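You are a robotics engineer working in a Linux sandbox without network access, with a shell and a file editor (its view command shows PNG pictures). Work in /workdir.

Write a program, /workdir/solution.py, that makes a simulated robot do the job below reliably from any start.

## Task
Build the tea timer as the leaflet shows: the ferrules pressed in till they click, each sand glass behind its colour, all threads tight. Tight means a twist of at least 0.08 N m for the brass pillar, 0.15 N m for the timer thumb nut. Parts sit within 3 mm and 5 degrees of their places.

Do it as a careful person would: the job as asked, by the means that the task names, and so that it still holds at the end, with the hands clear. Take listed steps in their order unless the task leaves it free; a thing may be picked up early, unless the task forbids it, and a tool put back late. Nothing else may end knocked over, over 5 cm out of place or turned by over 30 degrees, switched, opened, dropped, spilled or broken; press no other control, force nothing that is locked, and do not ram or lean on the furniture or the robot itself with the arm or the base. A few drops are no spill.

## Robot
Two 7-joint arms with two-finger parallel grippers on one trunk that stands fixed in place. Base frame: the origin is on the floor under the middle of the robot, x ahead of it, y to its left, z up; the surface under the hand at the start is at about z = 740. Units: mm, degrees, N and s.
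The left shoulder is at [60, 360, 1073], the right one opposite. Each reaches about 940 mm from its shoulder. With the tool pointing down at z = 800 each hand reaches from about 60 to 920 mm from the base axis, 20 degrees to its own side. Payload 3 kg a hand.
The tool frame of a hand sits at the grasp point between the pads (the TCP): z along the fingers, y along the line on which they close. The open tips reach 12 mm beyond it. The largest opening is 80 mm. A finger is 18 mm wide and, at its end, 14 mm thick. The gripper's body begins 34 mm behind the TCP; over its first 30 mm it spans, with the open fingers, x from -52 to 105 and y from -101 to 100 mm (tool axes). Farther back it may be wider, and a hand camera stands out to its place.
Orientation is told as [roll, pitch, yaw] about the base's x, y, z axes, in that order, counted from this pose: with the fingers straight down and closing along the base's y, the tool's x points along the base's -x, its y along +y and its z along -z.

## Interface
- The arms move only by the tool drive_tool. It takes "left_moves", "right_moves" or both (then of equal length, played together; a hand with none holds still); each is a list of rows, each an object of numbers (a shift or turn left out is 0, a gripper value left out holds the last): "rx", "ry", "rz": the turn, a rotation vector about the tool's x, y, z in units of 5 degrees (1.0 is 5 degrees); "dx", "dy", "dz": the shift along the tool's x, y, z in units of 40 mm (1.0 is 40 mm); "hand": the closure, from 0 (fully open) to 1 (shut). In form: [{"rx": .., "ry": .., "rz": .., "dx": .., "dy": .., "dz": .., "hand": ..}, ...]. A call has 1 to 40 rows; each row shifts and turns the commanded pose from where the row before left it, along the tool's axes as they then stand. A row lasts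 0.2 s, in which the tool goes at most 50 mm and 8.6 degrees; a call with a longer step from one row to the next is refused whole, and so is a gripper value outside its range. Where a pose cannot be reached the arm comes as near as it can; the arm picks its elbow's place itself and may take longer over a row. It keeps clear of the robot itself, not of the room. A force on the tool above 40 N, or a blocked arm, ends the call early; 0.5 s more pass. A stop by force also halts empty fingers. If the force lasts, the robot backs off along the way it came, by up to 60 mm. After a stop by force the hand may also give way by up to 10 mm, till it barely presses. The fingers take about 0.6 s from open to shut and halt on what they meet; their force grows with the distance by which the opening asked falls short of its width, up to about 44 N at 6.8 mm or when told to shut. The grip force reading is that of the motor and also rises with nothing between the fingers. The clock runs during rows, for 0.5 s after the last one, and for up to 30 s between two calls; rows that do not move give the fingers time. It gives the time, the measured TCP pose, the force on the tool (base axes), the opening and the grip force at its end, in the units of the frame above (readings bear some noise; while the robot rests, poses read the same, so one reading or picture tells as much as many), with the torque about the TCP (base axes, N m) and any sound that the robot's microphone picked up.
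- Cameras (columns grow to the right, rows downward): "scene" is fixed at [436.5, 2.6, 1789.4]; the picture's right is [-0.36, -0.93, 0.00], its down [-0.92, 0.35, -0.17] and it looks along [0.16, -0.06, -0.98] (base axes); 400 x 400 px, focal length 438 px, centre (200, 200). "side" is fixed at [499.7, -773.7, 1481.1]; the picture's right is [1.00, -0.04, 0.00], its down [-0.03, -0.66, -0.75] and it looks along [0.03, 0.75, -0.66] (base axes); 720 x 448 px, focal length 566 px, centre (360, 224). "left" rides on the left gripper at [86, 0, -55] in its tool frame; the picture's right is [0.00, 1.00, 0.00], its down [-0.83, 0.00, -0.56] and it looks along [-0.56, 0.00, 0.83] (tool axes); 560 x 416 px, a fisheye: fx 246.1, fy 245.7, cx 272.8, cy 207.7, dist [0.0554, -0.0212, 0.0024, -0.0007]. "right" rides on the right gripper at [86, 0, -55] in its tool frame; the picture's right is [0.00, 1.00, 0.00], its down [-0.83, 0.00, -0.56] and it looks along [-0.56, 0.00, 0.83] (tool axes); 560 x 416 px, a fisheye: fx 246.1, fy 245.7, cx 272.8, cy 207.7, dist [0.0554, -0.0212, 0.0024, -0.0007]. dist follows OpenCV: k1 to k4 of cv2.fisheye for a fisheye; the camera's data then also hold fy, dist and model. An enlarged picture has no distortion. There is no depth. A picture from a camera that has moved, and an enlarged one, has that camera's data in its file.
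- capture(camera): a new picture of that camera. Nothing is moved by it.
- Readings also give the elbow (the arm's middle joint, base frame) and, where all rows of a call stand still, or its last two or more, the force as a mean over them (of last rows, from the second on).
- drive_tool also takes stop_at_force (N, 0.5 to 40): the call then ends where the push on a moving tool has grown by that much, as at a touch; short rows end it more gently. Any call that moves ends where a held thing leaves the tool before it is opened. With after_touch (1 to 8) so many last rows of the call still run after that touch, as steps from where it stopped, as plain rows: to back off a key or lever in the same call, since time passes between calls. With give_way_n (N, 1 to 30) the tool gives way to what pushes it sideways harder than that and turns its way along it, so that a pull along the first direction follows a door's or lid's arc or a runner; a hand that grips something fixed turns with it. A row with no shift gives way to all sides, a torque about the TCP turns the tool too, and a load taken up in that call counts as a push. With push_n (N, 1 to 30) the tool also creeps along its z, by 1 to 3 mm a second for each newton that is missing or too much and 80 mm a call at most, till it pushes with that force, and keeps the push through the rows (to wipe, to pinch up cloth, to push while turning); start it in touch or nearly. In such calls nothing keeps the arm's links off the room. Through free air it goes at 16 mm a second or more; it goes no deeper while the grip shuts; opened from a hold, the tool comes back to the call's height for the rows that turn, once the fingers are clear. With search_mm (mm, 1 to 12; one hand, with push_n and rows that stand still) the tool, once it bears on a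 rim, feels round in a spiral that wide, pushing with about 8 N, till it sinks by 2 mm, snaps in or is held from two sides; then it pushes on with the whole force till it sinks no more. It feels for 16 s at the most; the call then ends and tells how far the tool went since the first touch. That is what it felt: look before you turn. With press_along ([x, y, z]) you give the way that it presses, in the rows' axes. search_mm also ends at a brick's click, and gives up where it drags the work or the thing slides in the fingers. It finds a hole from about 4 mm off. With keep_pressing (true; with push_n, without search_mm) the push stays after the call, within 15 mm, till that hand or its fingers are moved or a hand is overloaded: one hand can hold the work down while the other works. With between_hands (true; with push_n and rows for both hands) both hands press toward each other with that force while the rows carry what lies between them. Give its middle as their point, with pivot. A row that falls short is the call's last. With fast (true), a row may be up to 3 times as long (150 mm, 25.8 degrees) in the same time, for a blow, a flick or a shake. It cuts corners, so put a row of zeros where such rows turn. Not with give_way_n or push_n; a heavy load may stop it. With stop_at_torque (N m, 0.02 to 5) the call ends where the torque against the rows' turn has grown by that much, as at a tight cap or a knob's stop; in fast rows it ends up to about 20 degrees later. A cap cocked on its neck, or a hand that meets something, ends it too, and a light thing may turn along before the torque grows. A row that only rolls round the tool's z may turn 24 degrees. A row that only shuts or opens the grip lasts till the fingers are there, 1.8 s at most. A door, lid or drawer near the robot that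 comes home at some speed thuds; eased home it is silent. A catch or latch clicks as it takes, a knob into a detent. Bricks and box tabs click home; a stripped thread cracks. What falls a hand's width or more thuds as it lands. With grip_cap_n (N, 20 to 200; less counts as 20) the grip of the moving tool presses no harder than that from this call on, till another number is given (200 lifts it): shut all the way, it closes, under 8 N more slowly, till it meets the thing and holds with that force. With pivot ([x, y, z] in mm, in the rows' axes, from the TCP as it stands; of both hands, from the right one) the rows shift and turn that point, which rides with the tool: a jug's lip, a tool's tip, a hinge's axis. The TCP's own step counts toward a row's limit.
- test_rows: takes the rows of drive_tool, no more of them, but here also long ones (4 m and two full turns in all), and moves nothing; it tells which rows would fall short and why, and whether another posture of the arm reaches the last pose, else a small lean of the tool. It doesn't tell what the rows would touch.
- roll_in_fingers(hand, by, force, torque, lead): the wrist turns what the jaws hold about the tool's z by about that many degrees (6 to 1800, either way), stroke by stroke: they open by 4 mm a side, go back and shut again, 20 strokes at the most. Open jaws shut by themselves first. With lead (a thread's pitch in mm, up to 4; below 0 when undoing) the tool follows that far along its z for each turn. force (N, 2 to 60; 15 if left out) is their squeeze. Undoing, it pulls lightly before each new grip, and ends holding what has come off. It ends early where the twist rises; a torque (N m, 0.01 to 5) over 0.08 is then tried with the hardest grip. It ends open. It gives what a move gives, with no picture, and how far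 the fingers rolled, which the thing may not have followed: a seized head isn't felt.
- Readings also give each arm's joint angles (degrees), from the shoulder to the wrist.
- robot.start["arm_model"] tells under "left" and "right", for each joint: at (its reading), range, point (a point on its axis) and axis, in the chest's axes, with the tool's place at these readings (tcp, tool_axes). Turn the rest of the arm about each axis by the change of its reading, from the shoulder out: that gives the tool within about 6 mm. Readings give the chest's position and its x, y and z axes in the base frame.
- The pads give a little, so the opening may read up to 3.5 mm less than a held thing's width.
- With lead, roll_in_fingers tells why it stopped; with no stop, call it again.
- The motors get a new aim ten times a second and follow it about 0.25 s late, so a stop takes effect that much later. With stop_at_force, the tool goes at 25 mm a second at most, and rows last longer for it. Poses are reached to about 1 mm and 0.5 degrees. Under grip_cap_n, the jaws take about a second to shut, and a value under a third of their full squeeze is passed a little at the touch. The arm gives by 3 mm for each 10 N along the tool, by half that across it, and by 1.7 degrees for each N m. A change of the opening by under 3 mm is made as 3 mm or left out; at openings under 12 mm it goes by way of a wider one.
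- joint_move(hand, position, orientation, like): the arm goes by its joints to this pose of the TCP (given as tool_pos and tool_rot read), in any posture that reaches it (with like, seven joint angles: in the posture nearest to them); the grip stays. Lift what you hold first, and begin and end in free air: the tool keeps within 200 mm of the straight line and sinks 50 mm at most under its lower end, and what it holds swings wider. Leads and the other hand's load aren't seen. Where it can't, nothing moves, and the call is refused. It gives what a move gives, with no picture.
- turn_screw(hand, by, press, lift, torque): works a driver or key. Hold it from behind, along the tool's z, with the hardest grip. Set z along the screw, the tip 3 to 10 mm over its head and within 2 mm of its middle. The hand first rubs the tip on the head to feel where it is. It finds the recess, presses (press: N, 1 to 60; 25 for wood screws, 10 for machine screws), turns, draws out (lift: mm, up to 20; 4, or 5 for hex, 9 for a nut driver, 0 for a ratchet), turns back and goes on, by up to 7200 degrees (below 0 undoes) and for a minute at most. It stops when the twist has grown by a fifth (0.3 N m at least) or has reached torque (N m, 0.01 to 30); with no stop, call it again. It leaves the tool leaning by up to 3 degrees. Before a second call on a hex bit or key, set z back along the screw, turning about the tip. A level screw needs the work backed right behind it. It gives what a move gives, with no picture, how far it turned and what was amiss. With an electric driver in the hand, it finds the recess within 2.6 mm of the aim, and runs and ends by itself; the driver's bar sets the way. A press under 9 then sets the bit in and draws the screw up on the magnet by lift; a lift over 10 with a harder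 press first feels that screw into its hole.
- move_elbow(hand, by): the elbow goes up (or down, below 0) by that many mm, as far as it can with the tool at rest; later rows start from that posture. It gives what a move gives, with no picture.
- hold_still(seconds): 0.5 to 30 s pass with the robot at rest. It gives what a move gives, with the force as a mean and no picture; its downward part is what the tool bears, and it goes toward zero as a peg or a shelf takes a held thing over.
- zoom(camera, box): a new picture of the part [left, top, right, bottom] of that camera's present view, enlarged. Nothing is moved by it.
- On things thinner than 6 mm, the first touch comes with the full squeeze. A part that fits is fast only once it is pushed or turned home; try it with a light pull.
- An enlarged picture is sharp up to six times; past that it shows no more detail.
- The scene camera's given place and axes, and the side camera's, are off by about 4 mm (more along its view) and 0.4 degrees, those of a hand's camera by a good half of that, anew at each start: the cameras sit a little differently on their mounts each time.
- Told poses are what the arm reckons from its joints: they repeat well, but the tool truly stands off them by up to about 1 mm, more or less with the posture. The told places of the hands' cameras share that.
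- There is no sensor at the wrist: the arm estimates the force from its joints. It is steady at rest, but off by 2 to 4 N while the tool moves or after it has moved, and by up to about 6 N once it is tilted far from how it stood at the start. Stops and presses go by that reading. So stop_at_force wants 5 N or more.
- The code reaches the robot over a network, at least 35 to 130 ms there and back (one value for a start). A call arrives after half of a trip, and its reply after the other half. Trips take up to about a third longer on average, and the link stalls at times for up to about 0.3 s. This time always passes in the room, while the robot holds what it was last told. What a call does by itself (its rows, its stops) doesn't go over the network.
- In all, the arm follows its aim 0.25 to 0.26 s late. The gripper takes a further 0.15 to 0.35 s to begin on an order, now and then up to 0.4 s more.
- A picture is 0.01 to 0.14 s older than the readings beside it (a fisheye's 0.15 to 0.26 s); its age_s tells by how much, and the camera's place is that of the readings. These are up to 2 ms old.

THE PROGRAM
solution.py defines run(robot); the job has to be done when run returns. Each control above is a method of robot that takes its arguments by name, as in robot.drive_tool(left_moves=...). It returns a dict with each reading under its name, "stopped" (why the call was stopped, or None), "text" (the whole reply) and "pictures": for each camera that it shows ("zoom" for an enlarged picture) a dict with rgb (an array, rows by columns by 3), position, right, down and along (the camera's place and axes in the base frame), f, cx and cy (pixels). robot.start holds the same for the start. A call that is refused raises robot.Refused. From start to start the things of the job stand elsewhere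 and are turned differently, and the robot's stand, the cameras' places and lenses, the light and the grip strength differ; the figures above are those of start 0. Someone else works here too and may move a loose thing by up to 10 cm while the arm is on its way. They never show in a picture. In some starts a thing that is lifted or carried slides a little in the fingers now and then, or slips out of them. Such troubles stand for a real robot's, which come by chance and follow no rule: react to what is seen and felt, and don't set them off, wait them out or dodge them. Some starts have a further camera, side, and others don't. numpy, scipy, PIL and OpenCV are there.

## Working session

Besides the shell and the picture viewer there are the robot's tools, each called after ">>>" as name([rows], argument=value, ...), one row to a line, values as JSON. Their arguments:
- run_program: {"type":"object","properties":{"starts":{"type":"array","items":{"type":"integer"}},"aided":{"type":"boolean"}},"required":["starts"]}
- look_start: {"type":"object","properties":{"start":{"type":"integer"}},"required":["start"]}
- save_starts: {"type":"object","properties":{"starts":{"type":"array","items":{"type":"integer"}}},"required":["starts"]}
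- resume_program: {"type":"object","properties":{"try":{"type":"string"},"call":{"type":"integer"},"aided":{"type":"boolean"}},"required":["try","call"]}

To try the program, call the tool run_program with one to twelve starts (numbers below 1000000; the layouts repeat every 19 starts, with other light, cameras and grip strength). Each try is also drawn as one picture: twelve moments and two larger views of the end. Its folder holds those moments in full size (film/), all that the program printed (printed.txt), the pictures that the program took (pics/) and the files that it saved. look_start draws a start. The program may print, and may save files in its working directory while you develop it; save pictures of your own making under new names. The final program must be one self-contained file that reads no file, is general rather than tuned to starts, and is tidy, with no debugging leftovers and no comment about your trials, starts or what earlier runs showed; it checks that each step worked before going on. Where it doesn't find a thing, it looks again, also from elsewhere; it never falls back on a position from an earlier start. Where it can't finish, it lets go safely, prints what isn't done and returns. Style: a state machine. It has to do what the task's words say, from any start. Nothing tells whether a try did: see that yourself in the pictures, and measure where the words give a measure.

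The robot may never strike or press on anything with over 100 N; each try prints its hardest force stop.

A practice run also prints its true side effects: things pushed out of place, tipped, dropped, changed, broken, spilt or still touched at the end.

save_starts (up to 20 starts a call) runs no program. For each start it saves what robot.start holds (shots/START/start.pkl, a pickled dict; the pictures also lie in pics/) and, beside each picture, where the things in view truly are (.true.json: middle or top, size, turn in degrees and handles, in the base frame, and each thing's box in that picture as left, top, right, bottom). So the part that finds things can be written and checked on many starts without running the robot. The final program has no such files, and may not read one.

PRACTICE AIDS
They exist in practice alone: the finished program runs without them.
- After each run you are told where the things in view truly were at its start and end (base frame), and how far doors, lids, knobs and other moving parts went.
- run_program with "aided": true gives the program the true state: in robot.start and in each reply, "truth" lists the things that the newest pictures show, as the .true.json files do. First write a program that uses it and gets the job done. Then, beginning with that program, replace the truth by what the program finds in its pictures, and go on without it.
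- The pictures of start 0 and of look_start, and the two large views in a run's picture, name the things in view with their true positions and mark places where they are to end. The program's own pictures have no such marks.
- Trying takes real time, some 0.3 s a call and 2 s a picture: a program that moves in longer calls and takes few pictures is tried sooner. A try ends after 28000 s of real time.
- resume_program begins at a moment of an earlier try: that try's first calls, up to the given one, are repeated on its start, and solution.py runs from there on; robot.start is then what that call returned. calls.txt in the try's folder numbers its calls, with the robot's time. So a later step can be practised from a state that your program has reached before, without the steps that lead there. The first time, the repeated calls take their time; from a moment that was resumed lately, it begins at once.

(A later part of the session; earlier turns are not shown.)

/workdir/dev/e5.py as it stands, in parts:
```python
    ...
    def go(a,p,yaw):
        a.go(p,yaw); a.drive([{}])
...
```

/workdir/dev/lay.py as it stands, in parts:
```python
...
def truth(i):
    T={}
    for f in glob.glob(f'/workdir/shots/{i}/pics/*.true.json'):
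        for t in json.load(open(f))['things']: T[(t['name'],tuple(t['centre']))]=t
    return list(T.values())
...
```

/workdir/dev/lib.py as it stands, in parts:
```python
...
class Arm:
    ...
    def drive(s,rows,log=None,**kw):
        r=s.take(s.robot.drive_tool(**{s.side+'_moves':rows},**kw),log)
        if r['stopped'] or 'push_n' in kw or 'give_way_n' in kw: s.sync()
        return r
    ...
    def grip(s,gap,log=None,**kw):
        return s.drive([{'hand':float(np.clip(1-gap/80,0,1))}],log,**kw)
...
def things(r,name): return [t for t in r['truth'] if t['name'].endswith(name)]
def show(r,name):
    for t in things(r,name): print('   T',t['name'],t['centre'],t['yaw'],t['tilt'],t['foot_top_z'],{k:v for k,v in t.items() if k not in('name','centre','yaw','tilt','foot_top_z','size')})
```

```bash
cd /workdir; ls; ls dev runs view | head -100; cat dev/lib.py; cat dev/kin.py; cat dev/vis.py; cat dev/common.py
```

```text
dev
pics
runs
shots
solution.py
start0
view
dev:
common.py
e1.py
e2.py
e3.py
e4.py
e5.py
kin.py
lay.py
lib.py
m.py
mk.sh
mont.py
t1.py
t2.py
times.sh
vis.py

runs:
002_start8
003_start8
004_start8
005_start15
006_start15
007_start15
008_start15
009_start15
010_start0
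010_start3
010_start7
010_start9

view:
a.png
b.png
c.png
scenes_a.png
scenes_b.png
import numpy as np, cv2, pickle, math
from scipy.spatial.transform import Rotation as Rot
np.set_printoptions(precision=2,suppress=True,linewidth=160)
R0=np.diag([-1.,1,-1])
def rmat(rpy): return Rot.from_euler('xyz',rpy,degrees=True).as_matrix()@R0
def rpy(R): return Rot.from_matrix(R@R0).as_euler('xyz',degrees=True)
def project(c,P):
    d=np.atleast_2d(P)-np.array(c['position'])
    x,y,z=d@np.array(c['right']),d@np.array(c['down']),d@np.array(c['along'])
    if c.get('model')=='fisheye':
        r=np.hypot(x,y)+1e-9; th=np.arctan2(r,z); k=c['dist']
        td=th*(1+k[0]*th**2+k[1]*th**4+k[2]*th**6+k[3]*th**8)
        return np.stack([c['cx']+c['f']*td*x/r,c['cy']+c['fy']*td*y/r],-1)
    return np.stack([c['cx']+c['f']*x/z,c['cy']+c['f']*y/z],-1)
class Arm:
    def __init__(s,robot,side):
        s.robot=robot; s.side=side; s.take(robot.start); s.sync()
    def sync(s):
        s.cp=s.p.copy(); s.co=rpy(s.R)
        az=np.degrees(np.arctan2(s.p[1]-(360 if s.side=='left' else -360),s.p[0]-60))
        y=az+(s.q[6] if s.side=='left' else -s.q[6])
        s.co[2]=y+(s.co[2]-y+180)%360-180
    def take(s,r,log=None):
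        k=s.side; s.r=r
        s.p=np.array(r[k+'_tool_pos']); s.R=rmat(r[k+'_tool_rot']); s.F=np.array(r[k+'_ft_force']); s.T=np.array(r[k+'_ft_torque'])
        s.gap=r[k+'_finger_gap']; s.q=np.array(r[k+'_joint angles'])
        if log is not None:
            extra=[l for l in r['text'].split('\n') if not l.startswith(('time','left_','right_','chest','truth','left joints','right joints','stopped','stops so'))]
            print(f"{r['time']:.1f} {k[0]} {log}: p{s.p} o{rpy(s.R).round(1)} F{s.F} Tz {s.T[2]} gap {s.gap} gf {r[k+'_gripper_force']} {(r['stopped'] or '')[-40:]} {extra or ''}")
        return r
    def drive(s,rows,log=None,**kw):
        r=s.take(s.robot.drive_tool(**{s.side+'_moves':rows},**kw),log)
        if r['stopped'] or 'push_n' in kw or 'give_way_n' in kw: s.sync()
        return r
    def rows(s,p,o,step,turn=8):
        n=max(1,math.ceil(np.linalg.norm(p-s.cp)/step),math.ceil(np.linalg.norm(o-s.co)/turn))
        out=[]; pp,RR=s.cp,rmat(s.co)
        for i in range(1,n+1):
            a=i/n; p2=s.cp+a*(p-s.cp); R2=rmat(s.co+a*(o-s.co))
            d=RR.T@(p2-pp)/40; w=np.degrees(Rot.from_matrix(RR.T@R2).as_rotvec())/5
            out.append(dict(zip(('dx','dy','dz','rx','ry','rz'),map(float,[*d,*w])))); pp,RR=p2,R2
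        return out
    def go(s,p,yaw=None,tilt=0,step=40,log=None,hand=None,exact=False,**kw):
        yaw=s.co[2] if yaw is None else yaw
        p=np.array(p,float); o=np.array([0,-tilt,yaw],float)
        rows=s.rows(p,o,step); s.cp=p; s.co=o
        if hand is not None: rows[0]['hand']=hand
        for i in range(0,len(rows),40):
            r=s.drive(rows[i:i+40],log,**kw)
            if r['stopped']: return r
        if exact:
            for i in range(3):
                if np.abs(s.p-p).max()<0.35 and np.abs((rpy(s.R)-o+180)%360-180).max()<.3: break
                s.sync(); r=s.go(p,yaw,tilt,log=log)
        return r
    def grip(s,gap,log=None,**kw):
        return s.drive([{'hand':float(np.clip(1-gap/80,0,1))}],log,**kw)
    def roll(s,**kw):
        r=s.take(s.robot.roll_in_fingers(hand=s.side,**kw),'roll'); s.sync(); return r
def zoom_at(robot,cam,P,half):
    c=robot.capture(camera=cam)['pictures'][cam]
    u=project(c,np.array(P,float))[0]
    h,w=c['rgb'].shape[:2]; u=np.clip(u,half,[w-half,h-half])
    return robot.zoom(camera=cam,box=[u[0]-half,u[1]-half,u[0]+half,u[1]+half])
def things(r,name): return [t for t in r['truth'] if t['name'].endswith(name)]
def show(r,name):
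    for t in things(r,name): print('   T',t['name'],t['centre'],t['yaw'],t['tilt'],t['foot_top_z'],{k:v for k,v in t.items() if k not in('name','centre','yaw','tilt','foot_top_z','size')})
import numpy as np, pickle
from common import *
def rotvec(w):
    t=np.linalg.norm(w)
    if t<1e-12: return np.eye(3)
    k=w/t; K=np.array([[0,-k[2],k[1]],[k[2],0,-k[0]],[-k[1],k[0],0]])
    return np.eye(3)+np.sin(t)*K+(1-np.cos(t))*K@K
class Kin:
    def __init__(s,start,side):
        m=start['arm_model'][side]
        C=np.array(start['chest axes']).T; o=np.array(start['chest position'])
        s.at=np.array(m['at']); s.lo,s.hi=np.array(m['range']).T
        s.pt=np.array(m['point'])@C.T+o; s.ax=np.array(m['axis'])@C.T
        s.ax/=np.linalg.norm(s.ax,axis=1,keepdims=True)
        s.tcp=C@m['tcp']+o; s.R=C@np.array(m['tool_axes']).T
    def fk(s,q):
        R=np.eye(3); t=np.zeros(3); A=[];P=[]
        for a,p,d in zip(s.ax,s.pt,np.radians(q-s.at)):
            A.append(R@a);P.append(R@p+t)
            Q=rotvec(a*d); t=t+R@(p-Q@p); R=R@Q
        return R@s.tcp+t,R@s.R,np.array(A),np.array(P)
    def ik(s,p,R,q0,it=100):
        q=np.array(q0,float)
        for _ in range(it):
            pp,RR,A,P=s.fk(q)
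            e=np.r_[p-pp,300*Rot.from_matrix(R@RR.T).as_rotvec()]
            if np.linalg.norm(e)<.3: return q
            J=np.vstack([np.cross(A,pp-P).T,300*A.T])
            dq=np.degrees(J.T@np.linalg.solve(J@J.T+100*np.eye(6),e))
            q=np.clip(q+dq*min(1,15/np.abs(dq).max()),s.lo,s.hi)
        return None
if __name__=='__main__':
    st=pickle.load(open('/workdir/shots/8/start.pkl','rb'))
    k=Kin(st,'right')
    print(k.fk(np.array([26.7, 52.5, -2.4, 79.1, 2.6, 48.5, 23.4]))[:2], k.R)
    for tilt in (0,15,30,45):
      for z in (752,780,830,880,920,980,1050):
        q=np.array([0,30,0,100,0,50,0.]); 
        for r in range(500,1100,5):
            q2=k.ik(np.array([60+r,-360,z]),rmat([0,-tilt,0]),q)
            if q2 is None: break
            q=q2
        qq=np.array([0,30,0,100,0,50,0.]); 
        for r2 in range(500,0,-5):
            q2=k.ik(np.array([60+r2,-360,z]),rmat([0,-tilt,0]),qq)
            if q2 is None: break
            qq=q2
        print(tilt,z,r-5,q.round(),r2+5,qq.round())
import json, numpy as np, cv2, sys
sys.path.insert(0,'/workdir/dev')
from common import *
def load(p):
    c=json.load(open(p+'.json')); c={k:(np.array(v) if isinstance(v,list) else v) for k,v in c.items()}
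    c['rgb']=cv2.imread(p+'.png')[:,:,::-1].copy(); return c
def ray(c,uv):
    uv=np.atleast_2d(uv).astype(float)
    d=((uv[:,0:1]-c['cx'])/c['f'])*c['right']+((uv[:,1:2]-c['cy'])/c['f'])*c['down']+c['along']
    return d/np.linalg.norm(d,axis=1,keepdims=True)
def hit(c,uv,p0,n):
    d=ray(c,uv); t=((np.array(p0)-c['position'])@n)/(d@np.array(n,float)); return c['position']+t[:,None]*d
def rect(c,o,ex,ey,xr,yr,s,grid=10):
    xs=np.arange(xr[0],xr[1],1/s); ys=np.arange(yr[1],yr[0],-1/s)
    X,Y=np.meshgrid(xs,ys); P=np.array(o,float)+X.reshape(-1,1)*np.array(ex)+Y.reshape(-1,1)*np.array(ey)
    u=project(c,P).astype(np.float32).reshape(*X.shape,2)
    im=cv2.remap(c['rgb'],u[...,0]-.5,u[...,1]-.5,cv2.INTER_CUBIC)[:,:,::-1].copy()
    if grid:
        ov=im.copy()
        for x in np.arange(np.ceil(xr[0]/grid)*grid,xr[1],grid):
            i=int(round((x-xr[0])*s)); cv2.line(ov,(i,0),(i,im.shape[0]),(255,255,0),1)
        for y in np.arange(np.ceil(yr[0]/grid)*grid,yr[1],grid):
            i=int(round((yr[1]-y)*s)); cv2.line(ov,(0,i),(im.shape[1],i),(255,255,0),1)
        im=cv2.addWeighted(im,.7,ov,.3,0)
        for x in np.arange(np.ceil(xr[0]/grid)*grid,xr[1],grid):
            cv2.putText(im,'%d'%x,(int((x-xr[0])*s),10),0,.35,(255,0,255),1)
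        for y in np.arange(np.ceil(yr[0]/grid)*grid,yr[1],grid):
            cv2.putText(im,'%d'%y,(0,int((yr[1]-y)*s)),0,.35,(255,0,255),1)
    return im
import numpy as np, cv2, pickle
from scipy.spatial.transform import Rotation as Rot
R0=np.diag([-1.,1,-1])
def rmat(rpy): return Rot.from_euler('xyz',rpy,degrees=True).as_matrix()@R0
def rpy(R): return Rot.from_matrix(R@R0).as_euler('xyz',degrees=True)
def project(c,P):
    d=np.atleast_2d(P)-np.array(c['position'])
    x,y,z=d@np.array(c['right']),d@np.array(c['down']),d@np.array(c['along'])
    if c.get('model')=='fisheye':
        r=np.hypot(x,y)+1e-9; th=np.arctan2(r,z); k=c['dist']
        td=th*(1+k[0]*th**2+k[1]*th**4+k[2]*th**6+k[3]*th**8)
        return np.stack([c['cx']+c['f']*td*x/r,c['cy']+c['fy']*td*y/r],-1)
    return np.stack([c['cx']+c['f']*x/z,c['cy']+c['f']*y/z],-1)
```

```bash
cd /workdir; cat dev/e5.py; cat dev/lay.py; cat dev/m.py; cat dev/t1.py | head -40; cat dev/mk.sh; cat shots/0/pics/*scene.true.json | head -c 5000
```

```text
def run(robot):
    import json
    rng=np.random.default_rng(int(abs(robot.start['left_tool_pos'][0])*10))
    A={'left':Arm(robot,'left'),'right':Arm(robot,'right')}
    SH={'left':np.array([60,360]),'right':np.array([60,-360])}
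    Z=lambda p,z: np.array([p[0],p[1],z],float)
    out=[]; T={}
    def note(r):
        for t in r.get('truth',[]): T[(t['name'],tuple(t['centre']))]=t
    note(robot.start)
    def keep(tag,r,a,info=None):
        note(r); pic=list(r['pictures'].values())[0]
        out.append(dict(tag=tag,side=a.side if a else None,p=a.p if a else None,R=a.R if a else None,gap=a.gap if a else None,pic=pic,info=info))
    def zoom(a,P,half):
        c=dict(robot.start['pictures'][a.side]); p0=np.array(robot.start[a.side+'_tool_pos']); Q=a.R@rmat(robot.start[a.side+'_tool_rot']).T
        c['position']=a.p+Q@(c['position']-p0)
        for k in('right','down','along'): c[k]=Q@c[k]
        u=project(c,P)[0]; h=max(46,half/np.linalg.norm(P-c['position'])*246)
        u=np.clip(u,h,[560-h,416-h])
        return robot.zoom(camera=a.side,box=[u[0]-h,u[1]-h,u[0]+h,u[1]+h])
    def go(a,p,yaw):
        a.go(p,yaw); a.drive([{}])
    for s,sg in (('left',1),('right',-1)): A[s].go([380,520*sg,1030],0)
    keep('scene',robot.capture(camera='scene'),None)
    for s,sg in (('left',1),('right',-1)):
        a=A[s]
        for p in ([450,250*sg,1010],[680,300*sg,1010],[600,40*sg,1010]):
            go(a,p,0); keep('survey',robot.capture(camera=s),a)
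        b=[t for t in T.values() if t['name']=='timer base'][0]; an=np.radians(b['yaw']); n=np.array([-np.sin(an),np.cos(an)])
        c=np.array(b['centre'][:2])-25*n; d=c-SH[s]; az=np.degrees(np.arctan2(d[1],d[0]))
        if np.linalg.norm(d)<780:
            for z,q in ((880,100),(880,10),(880,-80),(880,-170),(970,-170),(970,10)):
                go(a,Z(c,z),az+q*sg); keep('calib',zoom(a,Z(c,762),62),a)
        a.go(Z(a.p,950)); a.go(a.p,0)
        for t in list(T.values()):
            k=t['name'].split()[-1]
            if k not in('pillar','ferrule','glass','bar','nut'): continue
            d={q:np.linalg.norm(np.array(t['centre'][:2])-SH[q]) for q in SH}
            if min(d,key=d.get)!=s: continue
            c=np.array(t['centre'][:2])+rng.normal(0,3,2); v=c-SH[s]; c=SH[s]+v*min(1,780/np.linalg.norm(v))
            top=t['foot_top_z'][1]
            z={'pillar':885,'glass':875,'bar':880}.get(k,845)
            yaw=rng.uniform(-40,40)
            a.go(Z(a.p,max(a.p[2],900))); a.go(Z(c,900),yaw,hand=.5 if k!='bar' else .2); go(a,Z(c,z),yaw)
            keep(k,zoom(a,np.array(t['centre'],float),{'pillar':50,'glass':45,'bar':115}.get(k,25)),a,t)
        a.go(Z(a.p,950)); a.go([380,520*sg,1030],0,hand=0)
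    pickle.dump(dict(pics=out,truth=list(T.values()),start=robot.start),open('data.pkl','wb'))
import json, numpy as np, glob
def truth(i):
    T={}
    for f in glob.glob(f'/workdir/shots/{i}/pics/*.true.json'):
        for t in json.load(open(f))['things']: T[(t['name'],tuple(t['centre']))]=t
    return list(T.values())
if __name__=='__main__':
  for i in range(19):
    T=truth(i); s=''
    d=lambda p:'%d/%d'%(np.hypot(p[0]-60,p[1]-360),np.hypot(p[0]-60,p[1]+360))
    for t in T:
        if t['name']=='timer base':
            a=np.radians(t['yaw']); e=np.array([np.cos(a),np.sin(a)]); c=np.array(t['centre'][:2])
            s+='studs '+d(c+75*e)+' '+d(c-75*e)
    for n in ('pillar','ferrule','sand glass','bar','nut'):
        s+=' | '+n[:4]+' '+' '.join(d(t['centre']) for t in T if t['name'].endswith(n))
    print(i,s)
import sys, cv2, numpy as np
# usage: m.py out cols cell files...
out=sys.argv[1]; cols=int(sys.argv[2]); cell=int(sys.argv[3]); fs=sys.argv[4:]
ims=[]
for f in fs:
    im=cv2.imread(f); h,w=im.shape[:2]; s=cell/w
    im=cv2.resize(im,(cell,int(h*s)),interpolation=cv2.INTER_CUBIC if s>1 else cv2.INTER_AREA)
    cv2.putText(im,f.split('/')[-1][:-4],(3,14),0,0.45,(255,0,255),1)
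    ims.append(im)
rows=[]
for i in range(0,len(ims),cols):
    r=ims[i:i+cols]; H=max(a.shape[0] for a in r)
    row=np.zeros((H,cols*cell,3),np.uint8)
    for j,a in enumerate(r): row[:a.shape[0],j*cell:(j+1)*cell]=a
    rows.append(row)
cv2.imwrite(out,np.vstack(rows))
import pickle,cv2,numpy as np
def mont(ims,cols,w):
    ims=[cv2.resize(i,(w,int(i.shape[0]*w/i.shape[1])),interpolation=cv2.INTER_AREA) for i in ims]
    h=max(i.shape[0] for i in ims); rows=(len(ims)+cols-1)//cols
    M=np.zeros((rows*h,cols*w,3),np.uint8)
    for i,im in enumerate(ims): M[i//cols*h:i//cols*h+im.shape[0],i%cols*w:i%cols*w+w]=im
    return M[:,:,::-1]
if __name__=='__main__':
  D=pickle.load(open('/workdir/runs/010_start7/data.pkl','rb'))
  cv2.imwrite('/workdir/view/a.png',mont([p['pic']['rgb'] for p in D['pics'] if p['tag']=='survey'],3,500))
  ims=[]
  for s in (7,0):
    D=pickle.load(open(f'/workdir/runs/010_start{s}/data.pkl','rb'))
    ims+=[p['pic']['rgb'] for p in D['pics'] if p['tag']=='calib'][:5]+[p['pic']['rgb'] for p in D['pics'] if p['tag'] not in('survey','scene','calib')]
  cv2.imwrite('/workdir/view/b.png',mont(ims,8,195))
#!/bin/bash
cat /workdir/dev/lib.py /workdir/dev/$1 > /workdir/solution.py
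{"time_s": 0.0, "things": [{"name": "timer base", "centre": [484.0, -165.0, 756.0], "size": [196.0, 80.0, 32.0], "yaw": 138.0, "tilt": 0, "foot_top_z": [740.0, 772.0], "box": [230, 193, 288, 282]}, {"name": "green sand glass", "centre": [711.0, 87.0, 791.0], "size": [20.0, 20.0, 90.0], "yaw": -78.0, "tilt": 0, "foot_top_z": [746.0, 836.0], "box": [117, 176, 132, 191]}, {"name": "yellow sand glass", "centre": [722.0, 33.0, 791.0], "size": [20.0, 20.0, 90.0], "yaw": -78.0, "tilt": 0, "foot_top_z": [746.0, 836.0], "box": [138, 162, 151, 179]}, {"name": "red sand glass", "centre": [699.0, 141.0, 791.0], "size": [20.0, 20.0, 90.0], "yaw": -78.0, "tilt": 0, "foot_top_z": [746.0, 836.0], "box": [96, 189, 112, 204]}, {"name": "walnut bar", "centre": [721.0, -163.0, 747.0], "size": [190.0, 36.0, 15.0], "yaw": 33.0, "tilt": 0, "foot_top_z": [740.0, 755.0], "box": [187, 121, 254, 175]}, {"name": "brass pillar", "centre": [755.0, -304.0, 804.0], "size": [18.0, 18.0, 108.0], "yaw": -67.0, "tilt": 0, "foot_top_z": [750.0, 858.0], "box": [265, 98, 278, 120]}, {"name": "timer thumb nut", "centre": [679.0, -58.0, 748.0], "size": [22.0, 22.0, 17.0], "yaw": -147.0, "tilt": 0, "foot_top_z": [740.0, 757.0], "box": [183, 174, 193, 183]}, {"name": "brass pillar", "centre": [786.0, -377.0, 804.0], "size": [18.0, 18.0, 108.0], "yaw": -67.0, "tilt": 0, "foot_top_z": [750.0, 858.0], "box": [287, 75, 302, 99]}, {"name": "timer thumb nut", "centre": [555.0, -41.0, 748.0], "size": [22.0, 22.0, 17.0], "yaw": -106.0, "tilt": 0, "foot_top_z": [740.0, 757.0], "box": [195, 223, 205, 233]}, {"name": "brass ferrule", "centre": [609.0, 48.0, 749.0], "size": [27.0, 27.0, 18.0], "yaw": -77.0, "tilt": 0, "foot_top_z": [740.0, 758.0], "box": [152, 214, 163, 226]}, {"name": "brass ferrule", "centre": [484.0, 86.0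, 749.0], "size": [27.0, 27.0, 18.0], "yaw": 75.0, "tilt": 0, "foot_top_z": [740.0, 758.0], "box": [155, 270, 167, 281]}, {"name": "brass ferrule", "centre": [479.0, 179.0, 749.0], "size": [27.0, 27.0, 18.0], "yaw": -159.0, "tilt": 0, "foot_top_z": [740.0, 758.0], "box": [125, 287, 130, 297]}, {"name": "glass holder", "centre": [711.0, 87.0, 752.0], "size": [170.0, 60.0, 24.0], "yaw": -78.0, "tilt": 0, "foot_top_z": [740.0, 764.0], "box": [91, 158, 164, 212]}, {"name": "pillar board", "centre": [770.0, -341.0, 750.0], "size": [140.0, 70.0, 20.0], "yaw": -67.0, "tilt": 0, "foot_top_z": [740.0, 760.0], "box": [250, 79, 309, 135]}]}
```

```bash
cd /workdir/dev; python t1.py; ls ../runs/010_start0 ../start0/pics
```

```text
../runs/010_start0:
calls.txt
data.pkl
film
film.png
pics
printed.txt
solution.py

../start0/pics:
000_left.json
000_left.png
000_right.json
000_right.png
000_scene.json
000_scene.png
000_side.json
000_side.png
```

View /workdir/view/a.png

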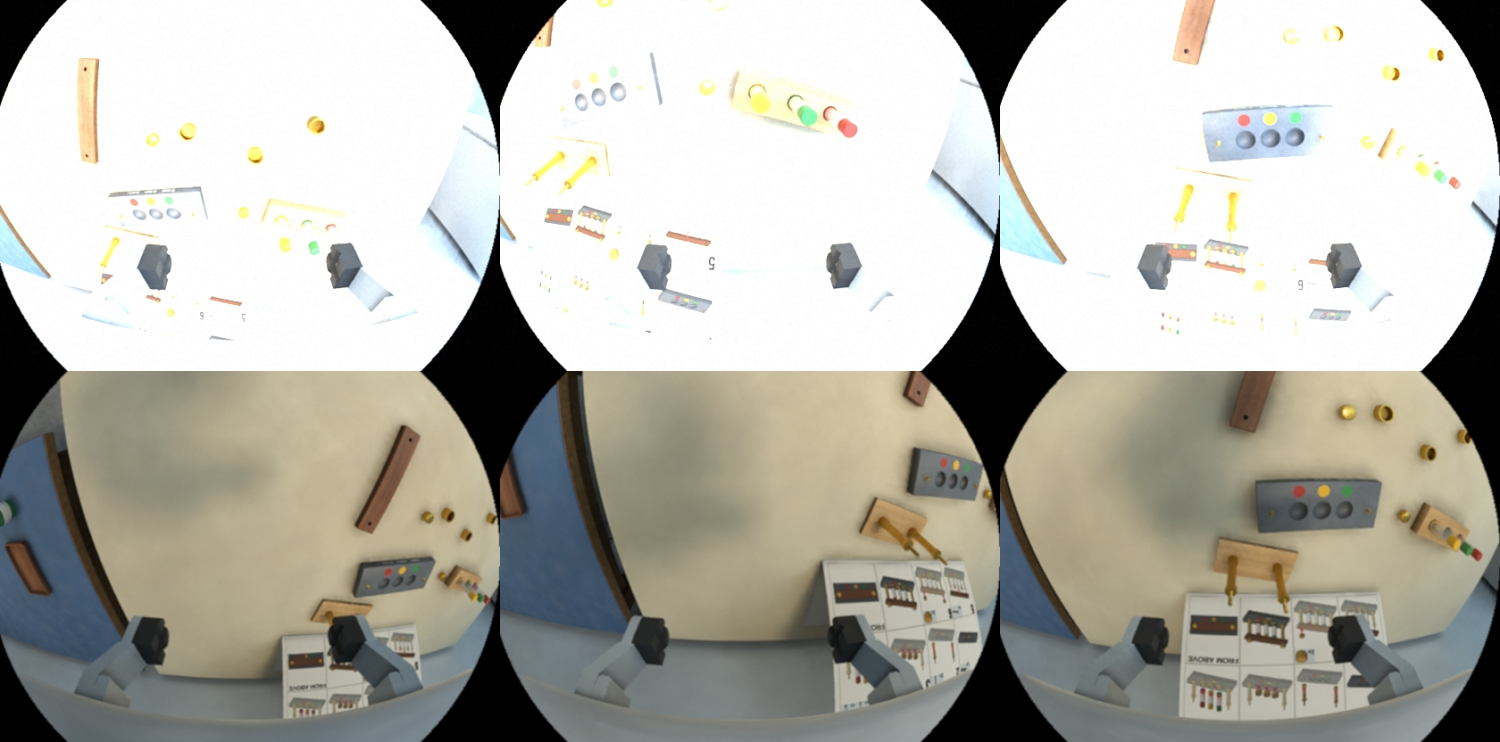

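View /workdir/view/b.png

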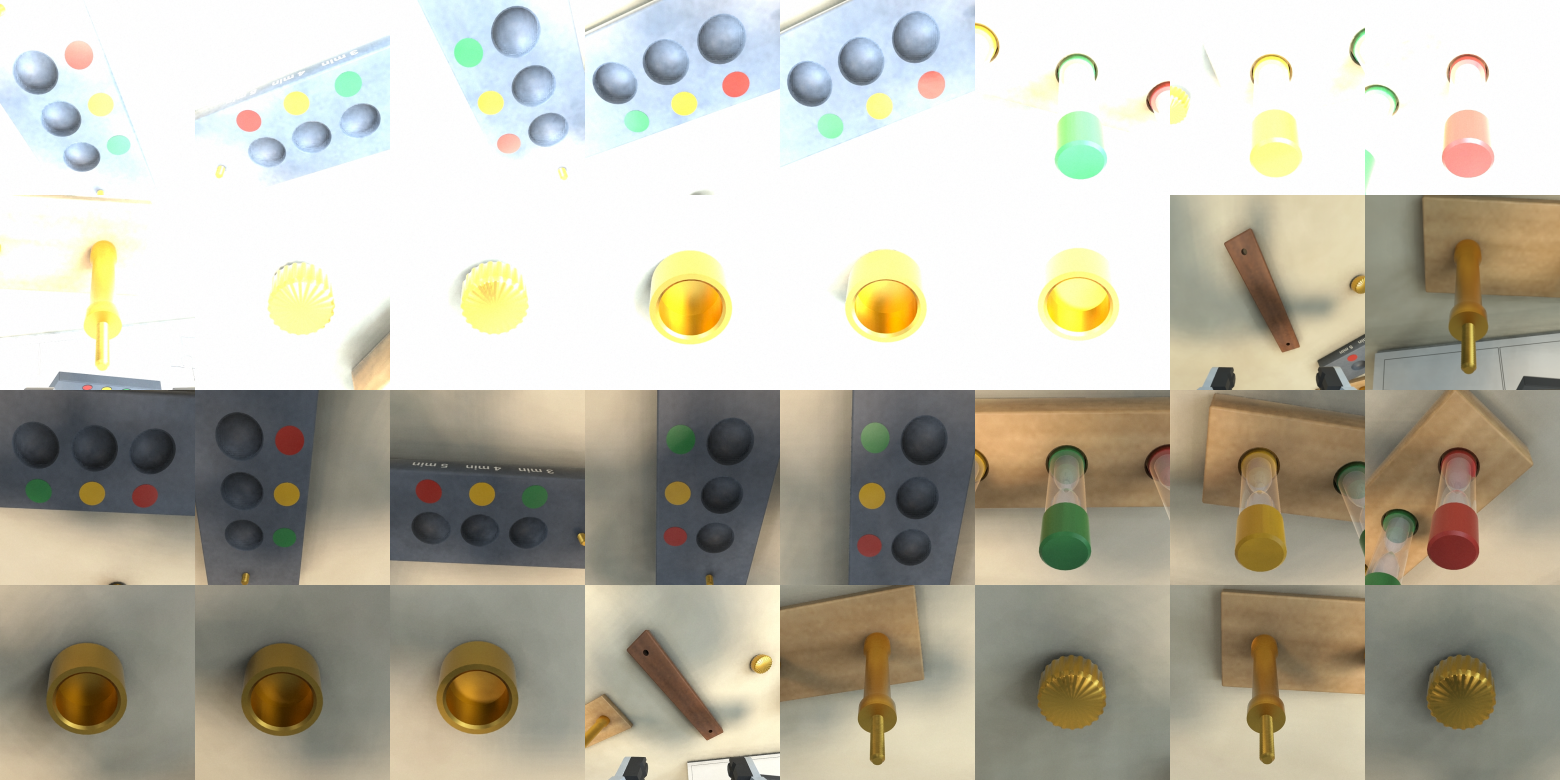

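```bash
cd /workdir/dev; python lay.py; python - <<'E'
from lay import *
for i in range(19):
    T=truth(i)
    print(i,[ (t['name'].split()[-1],t['centre'][:2],t['yaw']) for t in T if t['name'].split()[-1] in('base','holder','board','bar','leaflet')])
E
```

```text
0 studs 600/442 748/501 | pill 961/697 1034/726 | ferr 631/684 504/615 456/682 | sand 705/789 738/769 675/811 | bar 842/689 | nut 746/688 637/588
1 studs 694/580 591/451 | pill 920/714 976/707 | ferr 722/698 529/694 598/869 | sand 722/815 735/778 713/854 | bar 822/740 | nut 779/609 808/455
2 studs 729/684 879/773 | pill 965/709 1000/681 | ferr 597/594 492/678 637/728 | sand 720/896 711/848 734/946 | bar 690/458 | nut 604/525 922/545
3 studs 720/661 586/554 | pill 791/620 853/611 | ferr 620/676 522/712 523/847 | sand 656/815 685/792 629/841 | bar 647/365 | nut 867/721 900/581
4 studs 858/638 732/642 | pill 926/590 1007/640 | ferr 542/542 621/648 601/715 | sand 699/811 733/795 668/832 | bar 727/313 | nut 509/493 808/492
5 studs 726/666 848/806 | pill 876/685 955/724 | ferr 665/707 605/719 503/781 | sand 800/932 834/923 768/945 | bar 709/475 | nut 675/599 616/588
6 studs 771/769 820/678 | pill 926/713 994/727 | ferr 619/572 602/711 538/734 | sand 689/837 699/798 682/877 | bar 725/494 | nut 813/593 948/562
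7 studs 677/679 602/761 | pill 771/787 794/737 | ferr 462/667 470/776 408/825 | sand 601/944 589/895 617/994 | bar 530/506 | nut 592/839 501/629
8 studs 714/817 578/696 | pill 882/720 946/725 | ferr 473/658 530/806 606/816 | sand 682/939 711/922 657/960 | bar 698/529 | nut 827/861 781/730
9 studs 424/652 509/537 | pill 867/763 913/742 | ferr 583/607 585/704 618/895 | sand 685/828 722/814 653/846 | bar 896/627 | nut 784/745 695/643
10 studs 782/793 640/681 | pill 943/760 977/728 | ferr 635/779 513/728 623/838 | sand 724/940 718/895 735/988 | bar 856/658 | nut 876/569 783/558
11 studs 639/547 562/411 | pill 836/673 893/661 | ferr 549/638 457/709 533/798 | sand 633/919 603/864 665/974 | bar 745/588 | nut 764/754 810/505
12 studs 572/641 714/743 | pill 854/779 927/802 | ferr 644/812 580/760 498/800 | sand 727/970 729/929 730/1011 | bar 958/695 | nut 776/681 708/509
13 studs 690/808 719/696 | pill 761/644 805/608 | ferr 451/718 400/696 640/834 | sand 592/901 606/867 582/937 | bar 766/450 | nut 611/533 575/626
14 studs 761/779 743/642 | pill 811/557 888/580 | ferr 559/681 504/651 552/761 | sand 686/873 715/853 660/896 | bar 594/545 | nut 980/662 903/733
15 studs 631/629 521/507 | pill 888/665 963/689 | ferr 540/695 635/740 424/756 | sand 667/897 695/876 641/919 | bar 864/562 | nut 691/485 655/551
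16 studs 636/506 725/650 | pill 876/619 927/602 | ferr 653/685 558/698 380/636 | sand 653/818 676/787 634/851 | bar 1036/716 | nut 548/579 573/395
17 studs 762/702 880/847 | pill 962/778 983/736 | ferr 564/685 626/812 531/823 | sand 792/903 787/858 802/950 | bar 742/518 | nut 699/777 644/572
18 studs 883/742 818/594 | pill 1006/735 1066/742 | ferr 636/678 587/579 491/660 | sand 736/789 753/754 722/824 | bar 857/457 | nut 644/521 688/644
0 [('base', [484.0, -165.0], 138.0), ('bar', [721.0, -163.0], 33.0), ('holder', [711.0, 87.0], -78.0), ('board', [770.0, -341.0], -67.0)]
1 [('base', [505.0, -101.0], 0.0), ('bar', [749.0, -89.0], -178.0), ('holder', [734.0, 99.0], -100.0), ('board', [764.0, -274.0], -88.0)]
2 [('base', [732.0, -83.0], 149.0), ('bar', [484.0, -185.0], -21.0), ('board', [754.0, -335.0], -109.0), ('holder', [762.0, 198.0], -115.0)]
3 [('base', [575.0, -41.0], -12.0), ('bar', [388.0, -198.0], -2.0), ('holder', [686.0, 163.0], -77.0), ('board', [655.0, -207.0], -83.0)]
4 [('base', [663.0, -157.0], -73.0), ('bar', [368.0, -299.0], 75.0), ('holder', [716.0, 118.0], -74.0), ('board', [674.0, -387.0], -54.0), ('leaflet', [896.0, -93.0], -88.0)]
5 [('base', [729.0, -53.0], -176.0), ('bar', [505.0, -193.0], 2.0), ('board', [754.0, -238.0], -51.0), ('holder', [835.0, 159.0], -67.0), ('leaflet', [955.0, -191.0], -88.0)]
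6 [('base', [723.0, -75.0], 76.0), ('bar', [526.0, -196.0], -50.0), ('holder', [719.0, 157.0], -98.0), ('board', [775.0, -280.0], -74.0)]
7 [('base', [630.0, 76.0], -86.0), ('bar', [433.0, -17.0], -16.0), ('board', [742.0, -21.0], -102.0), ('leaflet', [919.0, 50.0], -91.0), ('holder', [661.0, 369.0], -104.0)]
8 [('base', [654.0, 107.0], 2.0), ('bar', [543.0, -144.0], -72.0), ('holder', [739.0, 290.0], -66.0)]
9 [('base', [440.0, 95.0], 90.0), ('bar', [683.0, -285.0], 90.0), ('holder', [713.0, 150.0], -69.0), ('board', [784.0, -157.0], -91.0)]
10 [('base', [687.0, 25.0], -10.0), ('bar', [701.0, -208.0], 88.0), ('holder', [776.0, 250.0], -107.0), ('board', [797.0, -255.0], -105.0)]
11 [('base', [454.0, -89.0], 10.0), ('bar', [608.0, -145.0], 97.0), ('holder', [691.0, 309.0], -129.0), ('board', [709.0, -211.0], -86.0), ('leaflet', [898.0, -60.0], -83.0)]
12 [('base', [620.0, 44.0], 169.0), ('bar', [753.0, -302.0], 4.0), ('board', [812.0, -117.0], -55.0), ('holder', [784.0, 286.0], -96.0)]
13 [('base', [689.0, 50.0], 75.0), ('bar', [501.0, -267.0], -101.0), ('board', [650.0, -154.0], -98.0), ('holder', [651.0, 321.0], -81.0), ('leaflet', [934.0, 51.0], -88.0)]
14 [('base', [694.0, -39.0], 51.0), ('bar', [501.0, -39.0], 109.0), ('board', [622.0, -278.0], -65.0), ('holder', [728.0, 203.0], -73.0)]
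15 [('base', [503.0, -6.0], 3.0), ('bar', [619.0, -300.0], -92.0), ('holder', [718.0, 250.0], -70.0), ('board', [731.0, -277.0], -66.0), ('leaflet', [926.0, 37.0], -84.0)]
16 [('base', [570.0, -87.0], -168.0), ('bar', [776.0, -389.0], -86.0), ('holder', [685.0, 168.0], -85.0), ('board', [667.0, -306.0], -97.0), ('leaflet', [916.0, 69.0], -78.0)]
17 [('base', [770.0, -50.0], -172.0), ('bar', [552.0, -196.0], 16.0), ('board', [810.0, -258.0], -114.0), ('holder', [819.0, 131.0], -114.0)]
18 [('base', [706.0, -190.0], 24.0), ('bar', [517.0, -366.0], -98.0), ('holder', [731.0, 56.0], -98.0), ('board', [798.0, -367.0], -86.0)]
```

View /workdir/view/scenes_a.png

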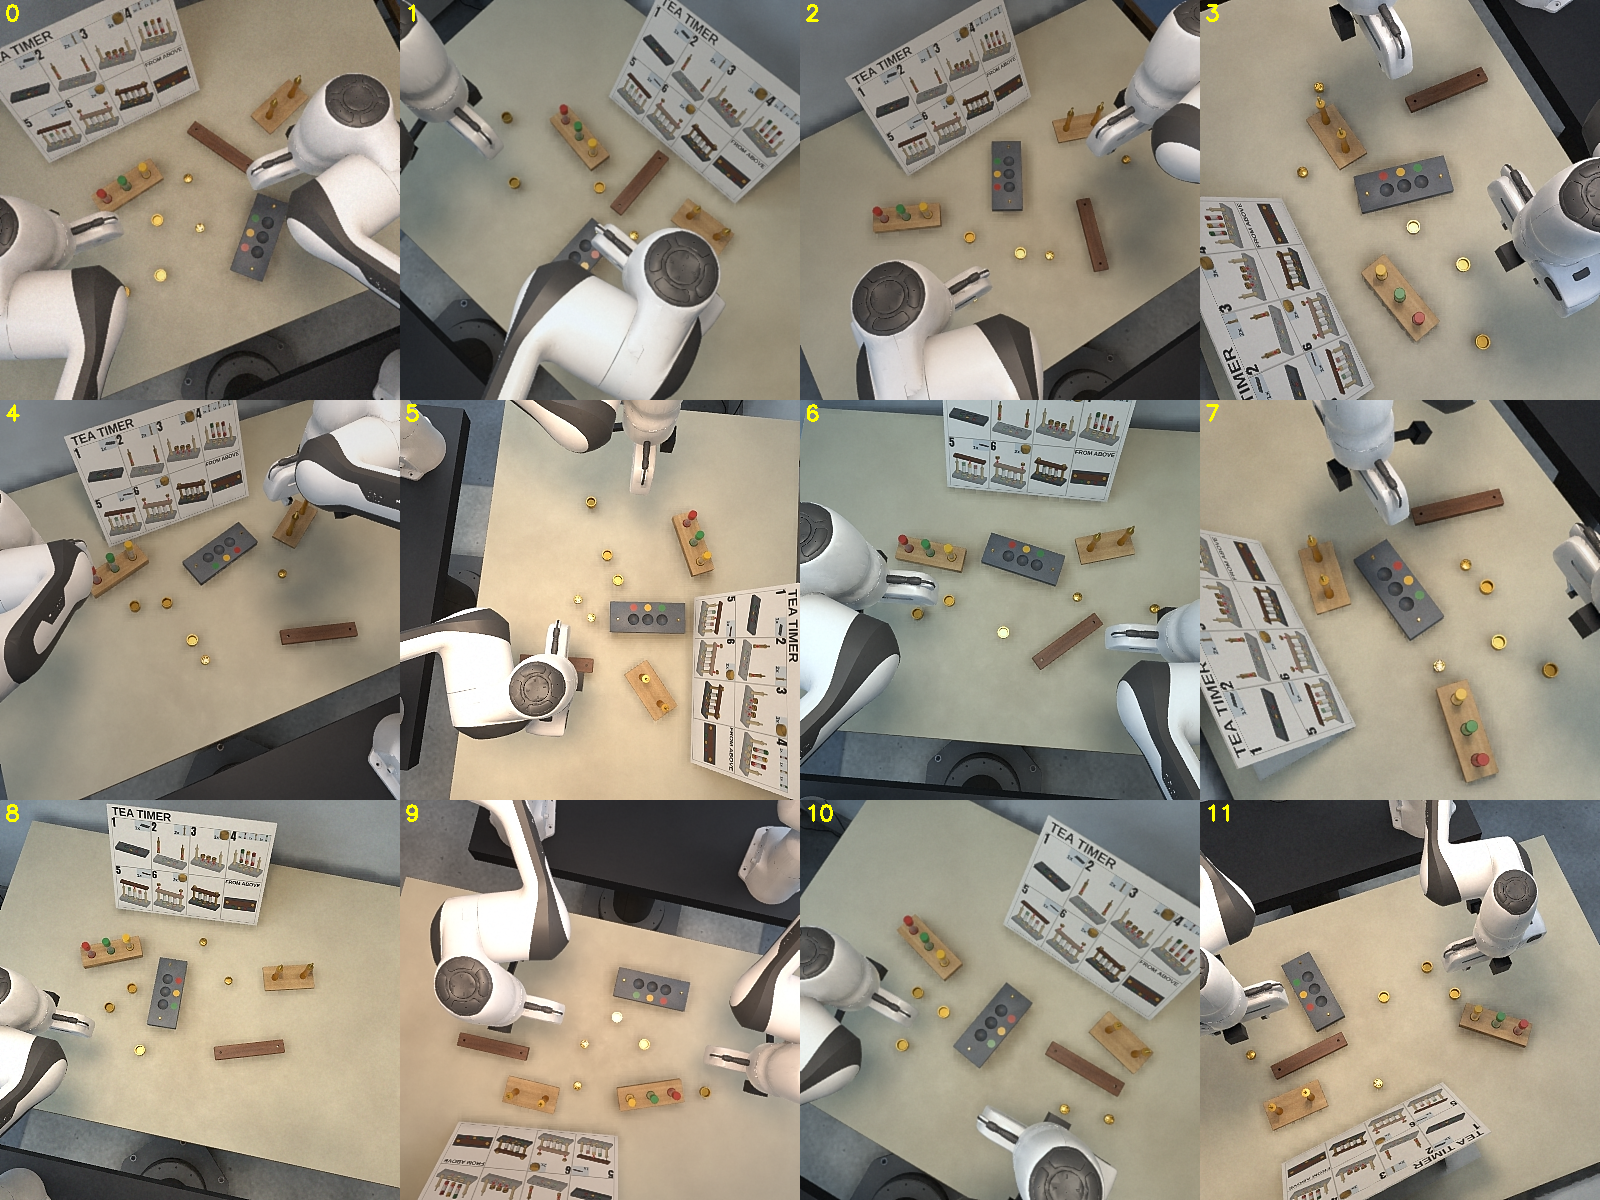

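```bash
cd /workdir/dev; cat > e6.py <<'E'
def run(robot):
    a=Arm(robot,'right'); l=Arm(robot,'left')
    l.go([380,520,1030],0); a.go([450,-400,1030],0)
    r=robot.capture(camera='scene'); show(r,'base')
    b=things(r,'timer base')[0]; an=np.radians(b['yaw']); n=np.array([-np.sin(an),np.cos(an)])
    c=np.array(b['centre'][:2])+6*n
    yaw=(b['yaw']+90+90)%180-90
    if yaw<-45: yaw+=180
    a.go([*c,900],yaw,hand=1-60.5/80,log='above')
    a.go([*c,790],log='near')
    a.drive([{}],log='still')
    robot.capture(camera='right')
    a.go([*c,764],step=5,stop_at_force=6,log='down')
    a.go(a.p+[0,0,1],log='up1')
    a.grip(0,log='shut')
    a.drive([{},{},{}],log='still')
    robot.capture(camera='right')
    z=a.cp[2]
    lift=30 if b['centre'][0]>760 else 0
    if lift:
        a.go([*c,z+lift],step=8,log='lift'); a.drive([{},{},{}],log='still')
        show(robot.capture(camera='right'),'base')
    d=np.array([-70,10]) if lift else np.array([-10,65])
    a.go([*(c+d),z+lift],yaw+(35 if lift else 0),step=10,log='move')
    show(robot.capture(camera='right'),'base')
    if lift: a.go([*(c+d),z-2],step=5,stop_at_force=10,log='set')
    a.grip(60.5,log='open'); a.drive([{},{}])
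    a.go([*(c+d),900],log='up')
    show(robot.capture(camera='right'),'base')
    a.go([380,-520,1030],0)
E
./mk.sh e6.py
```

```text
(no output)
```

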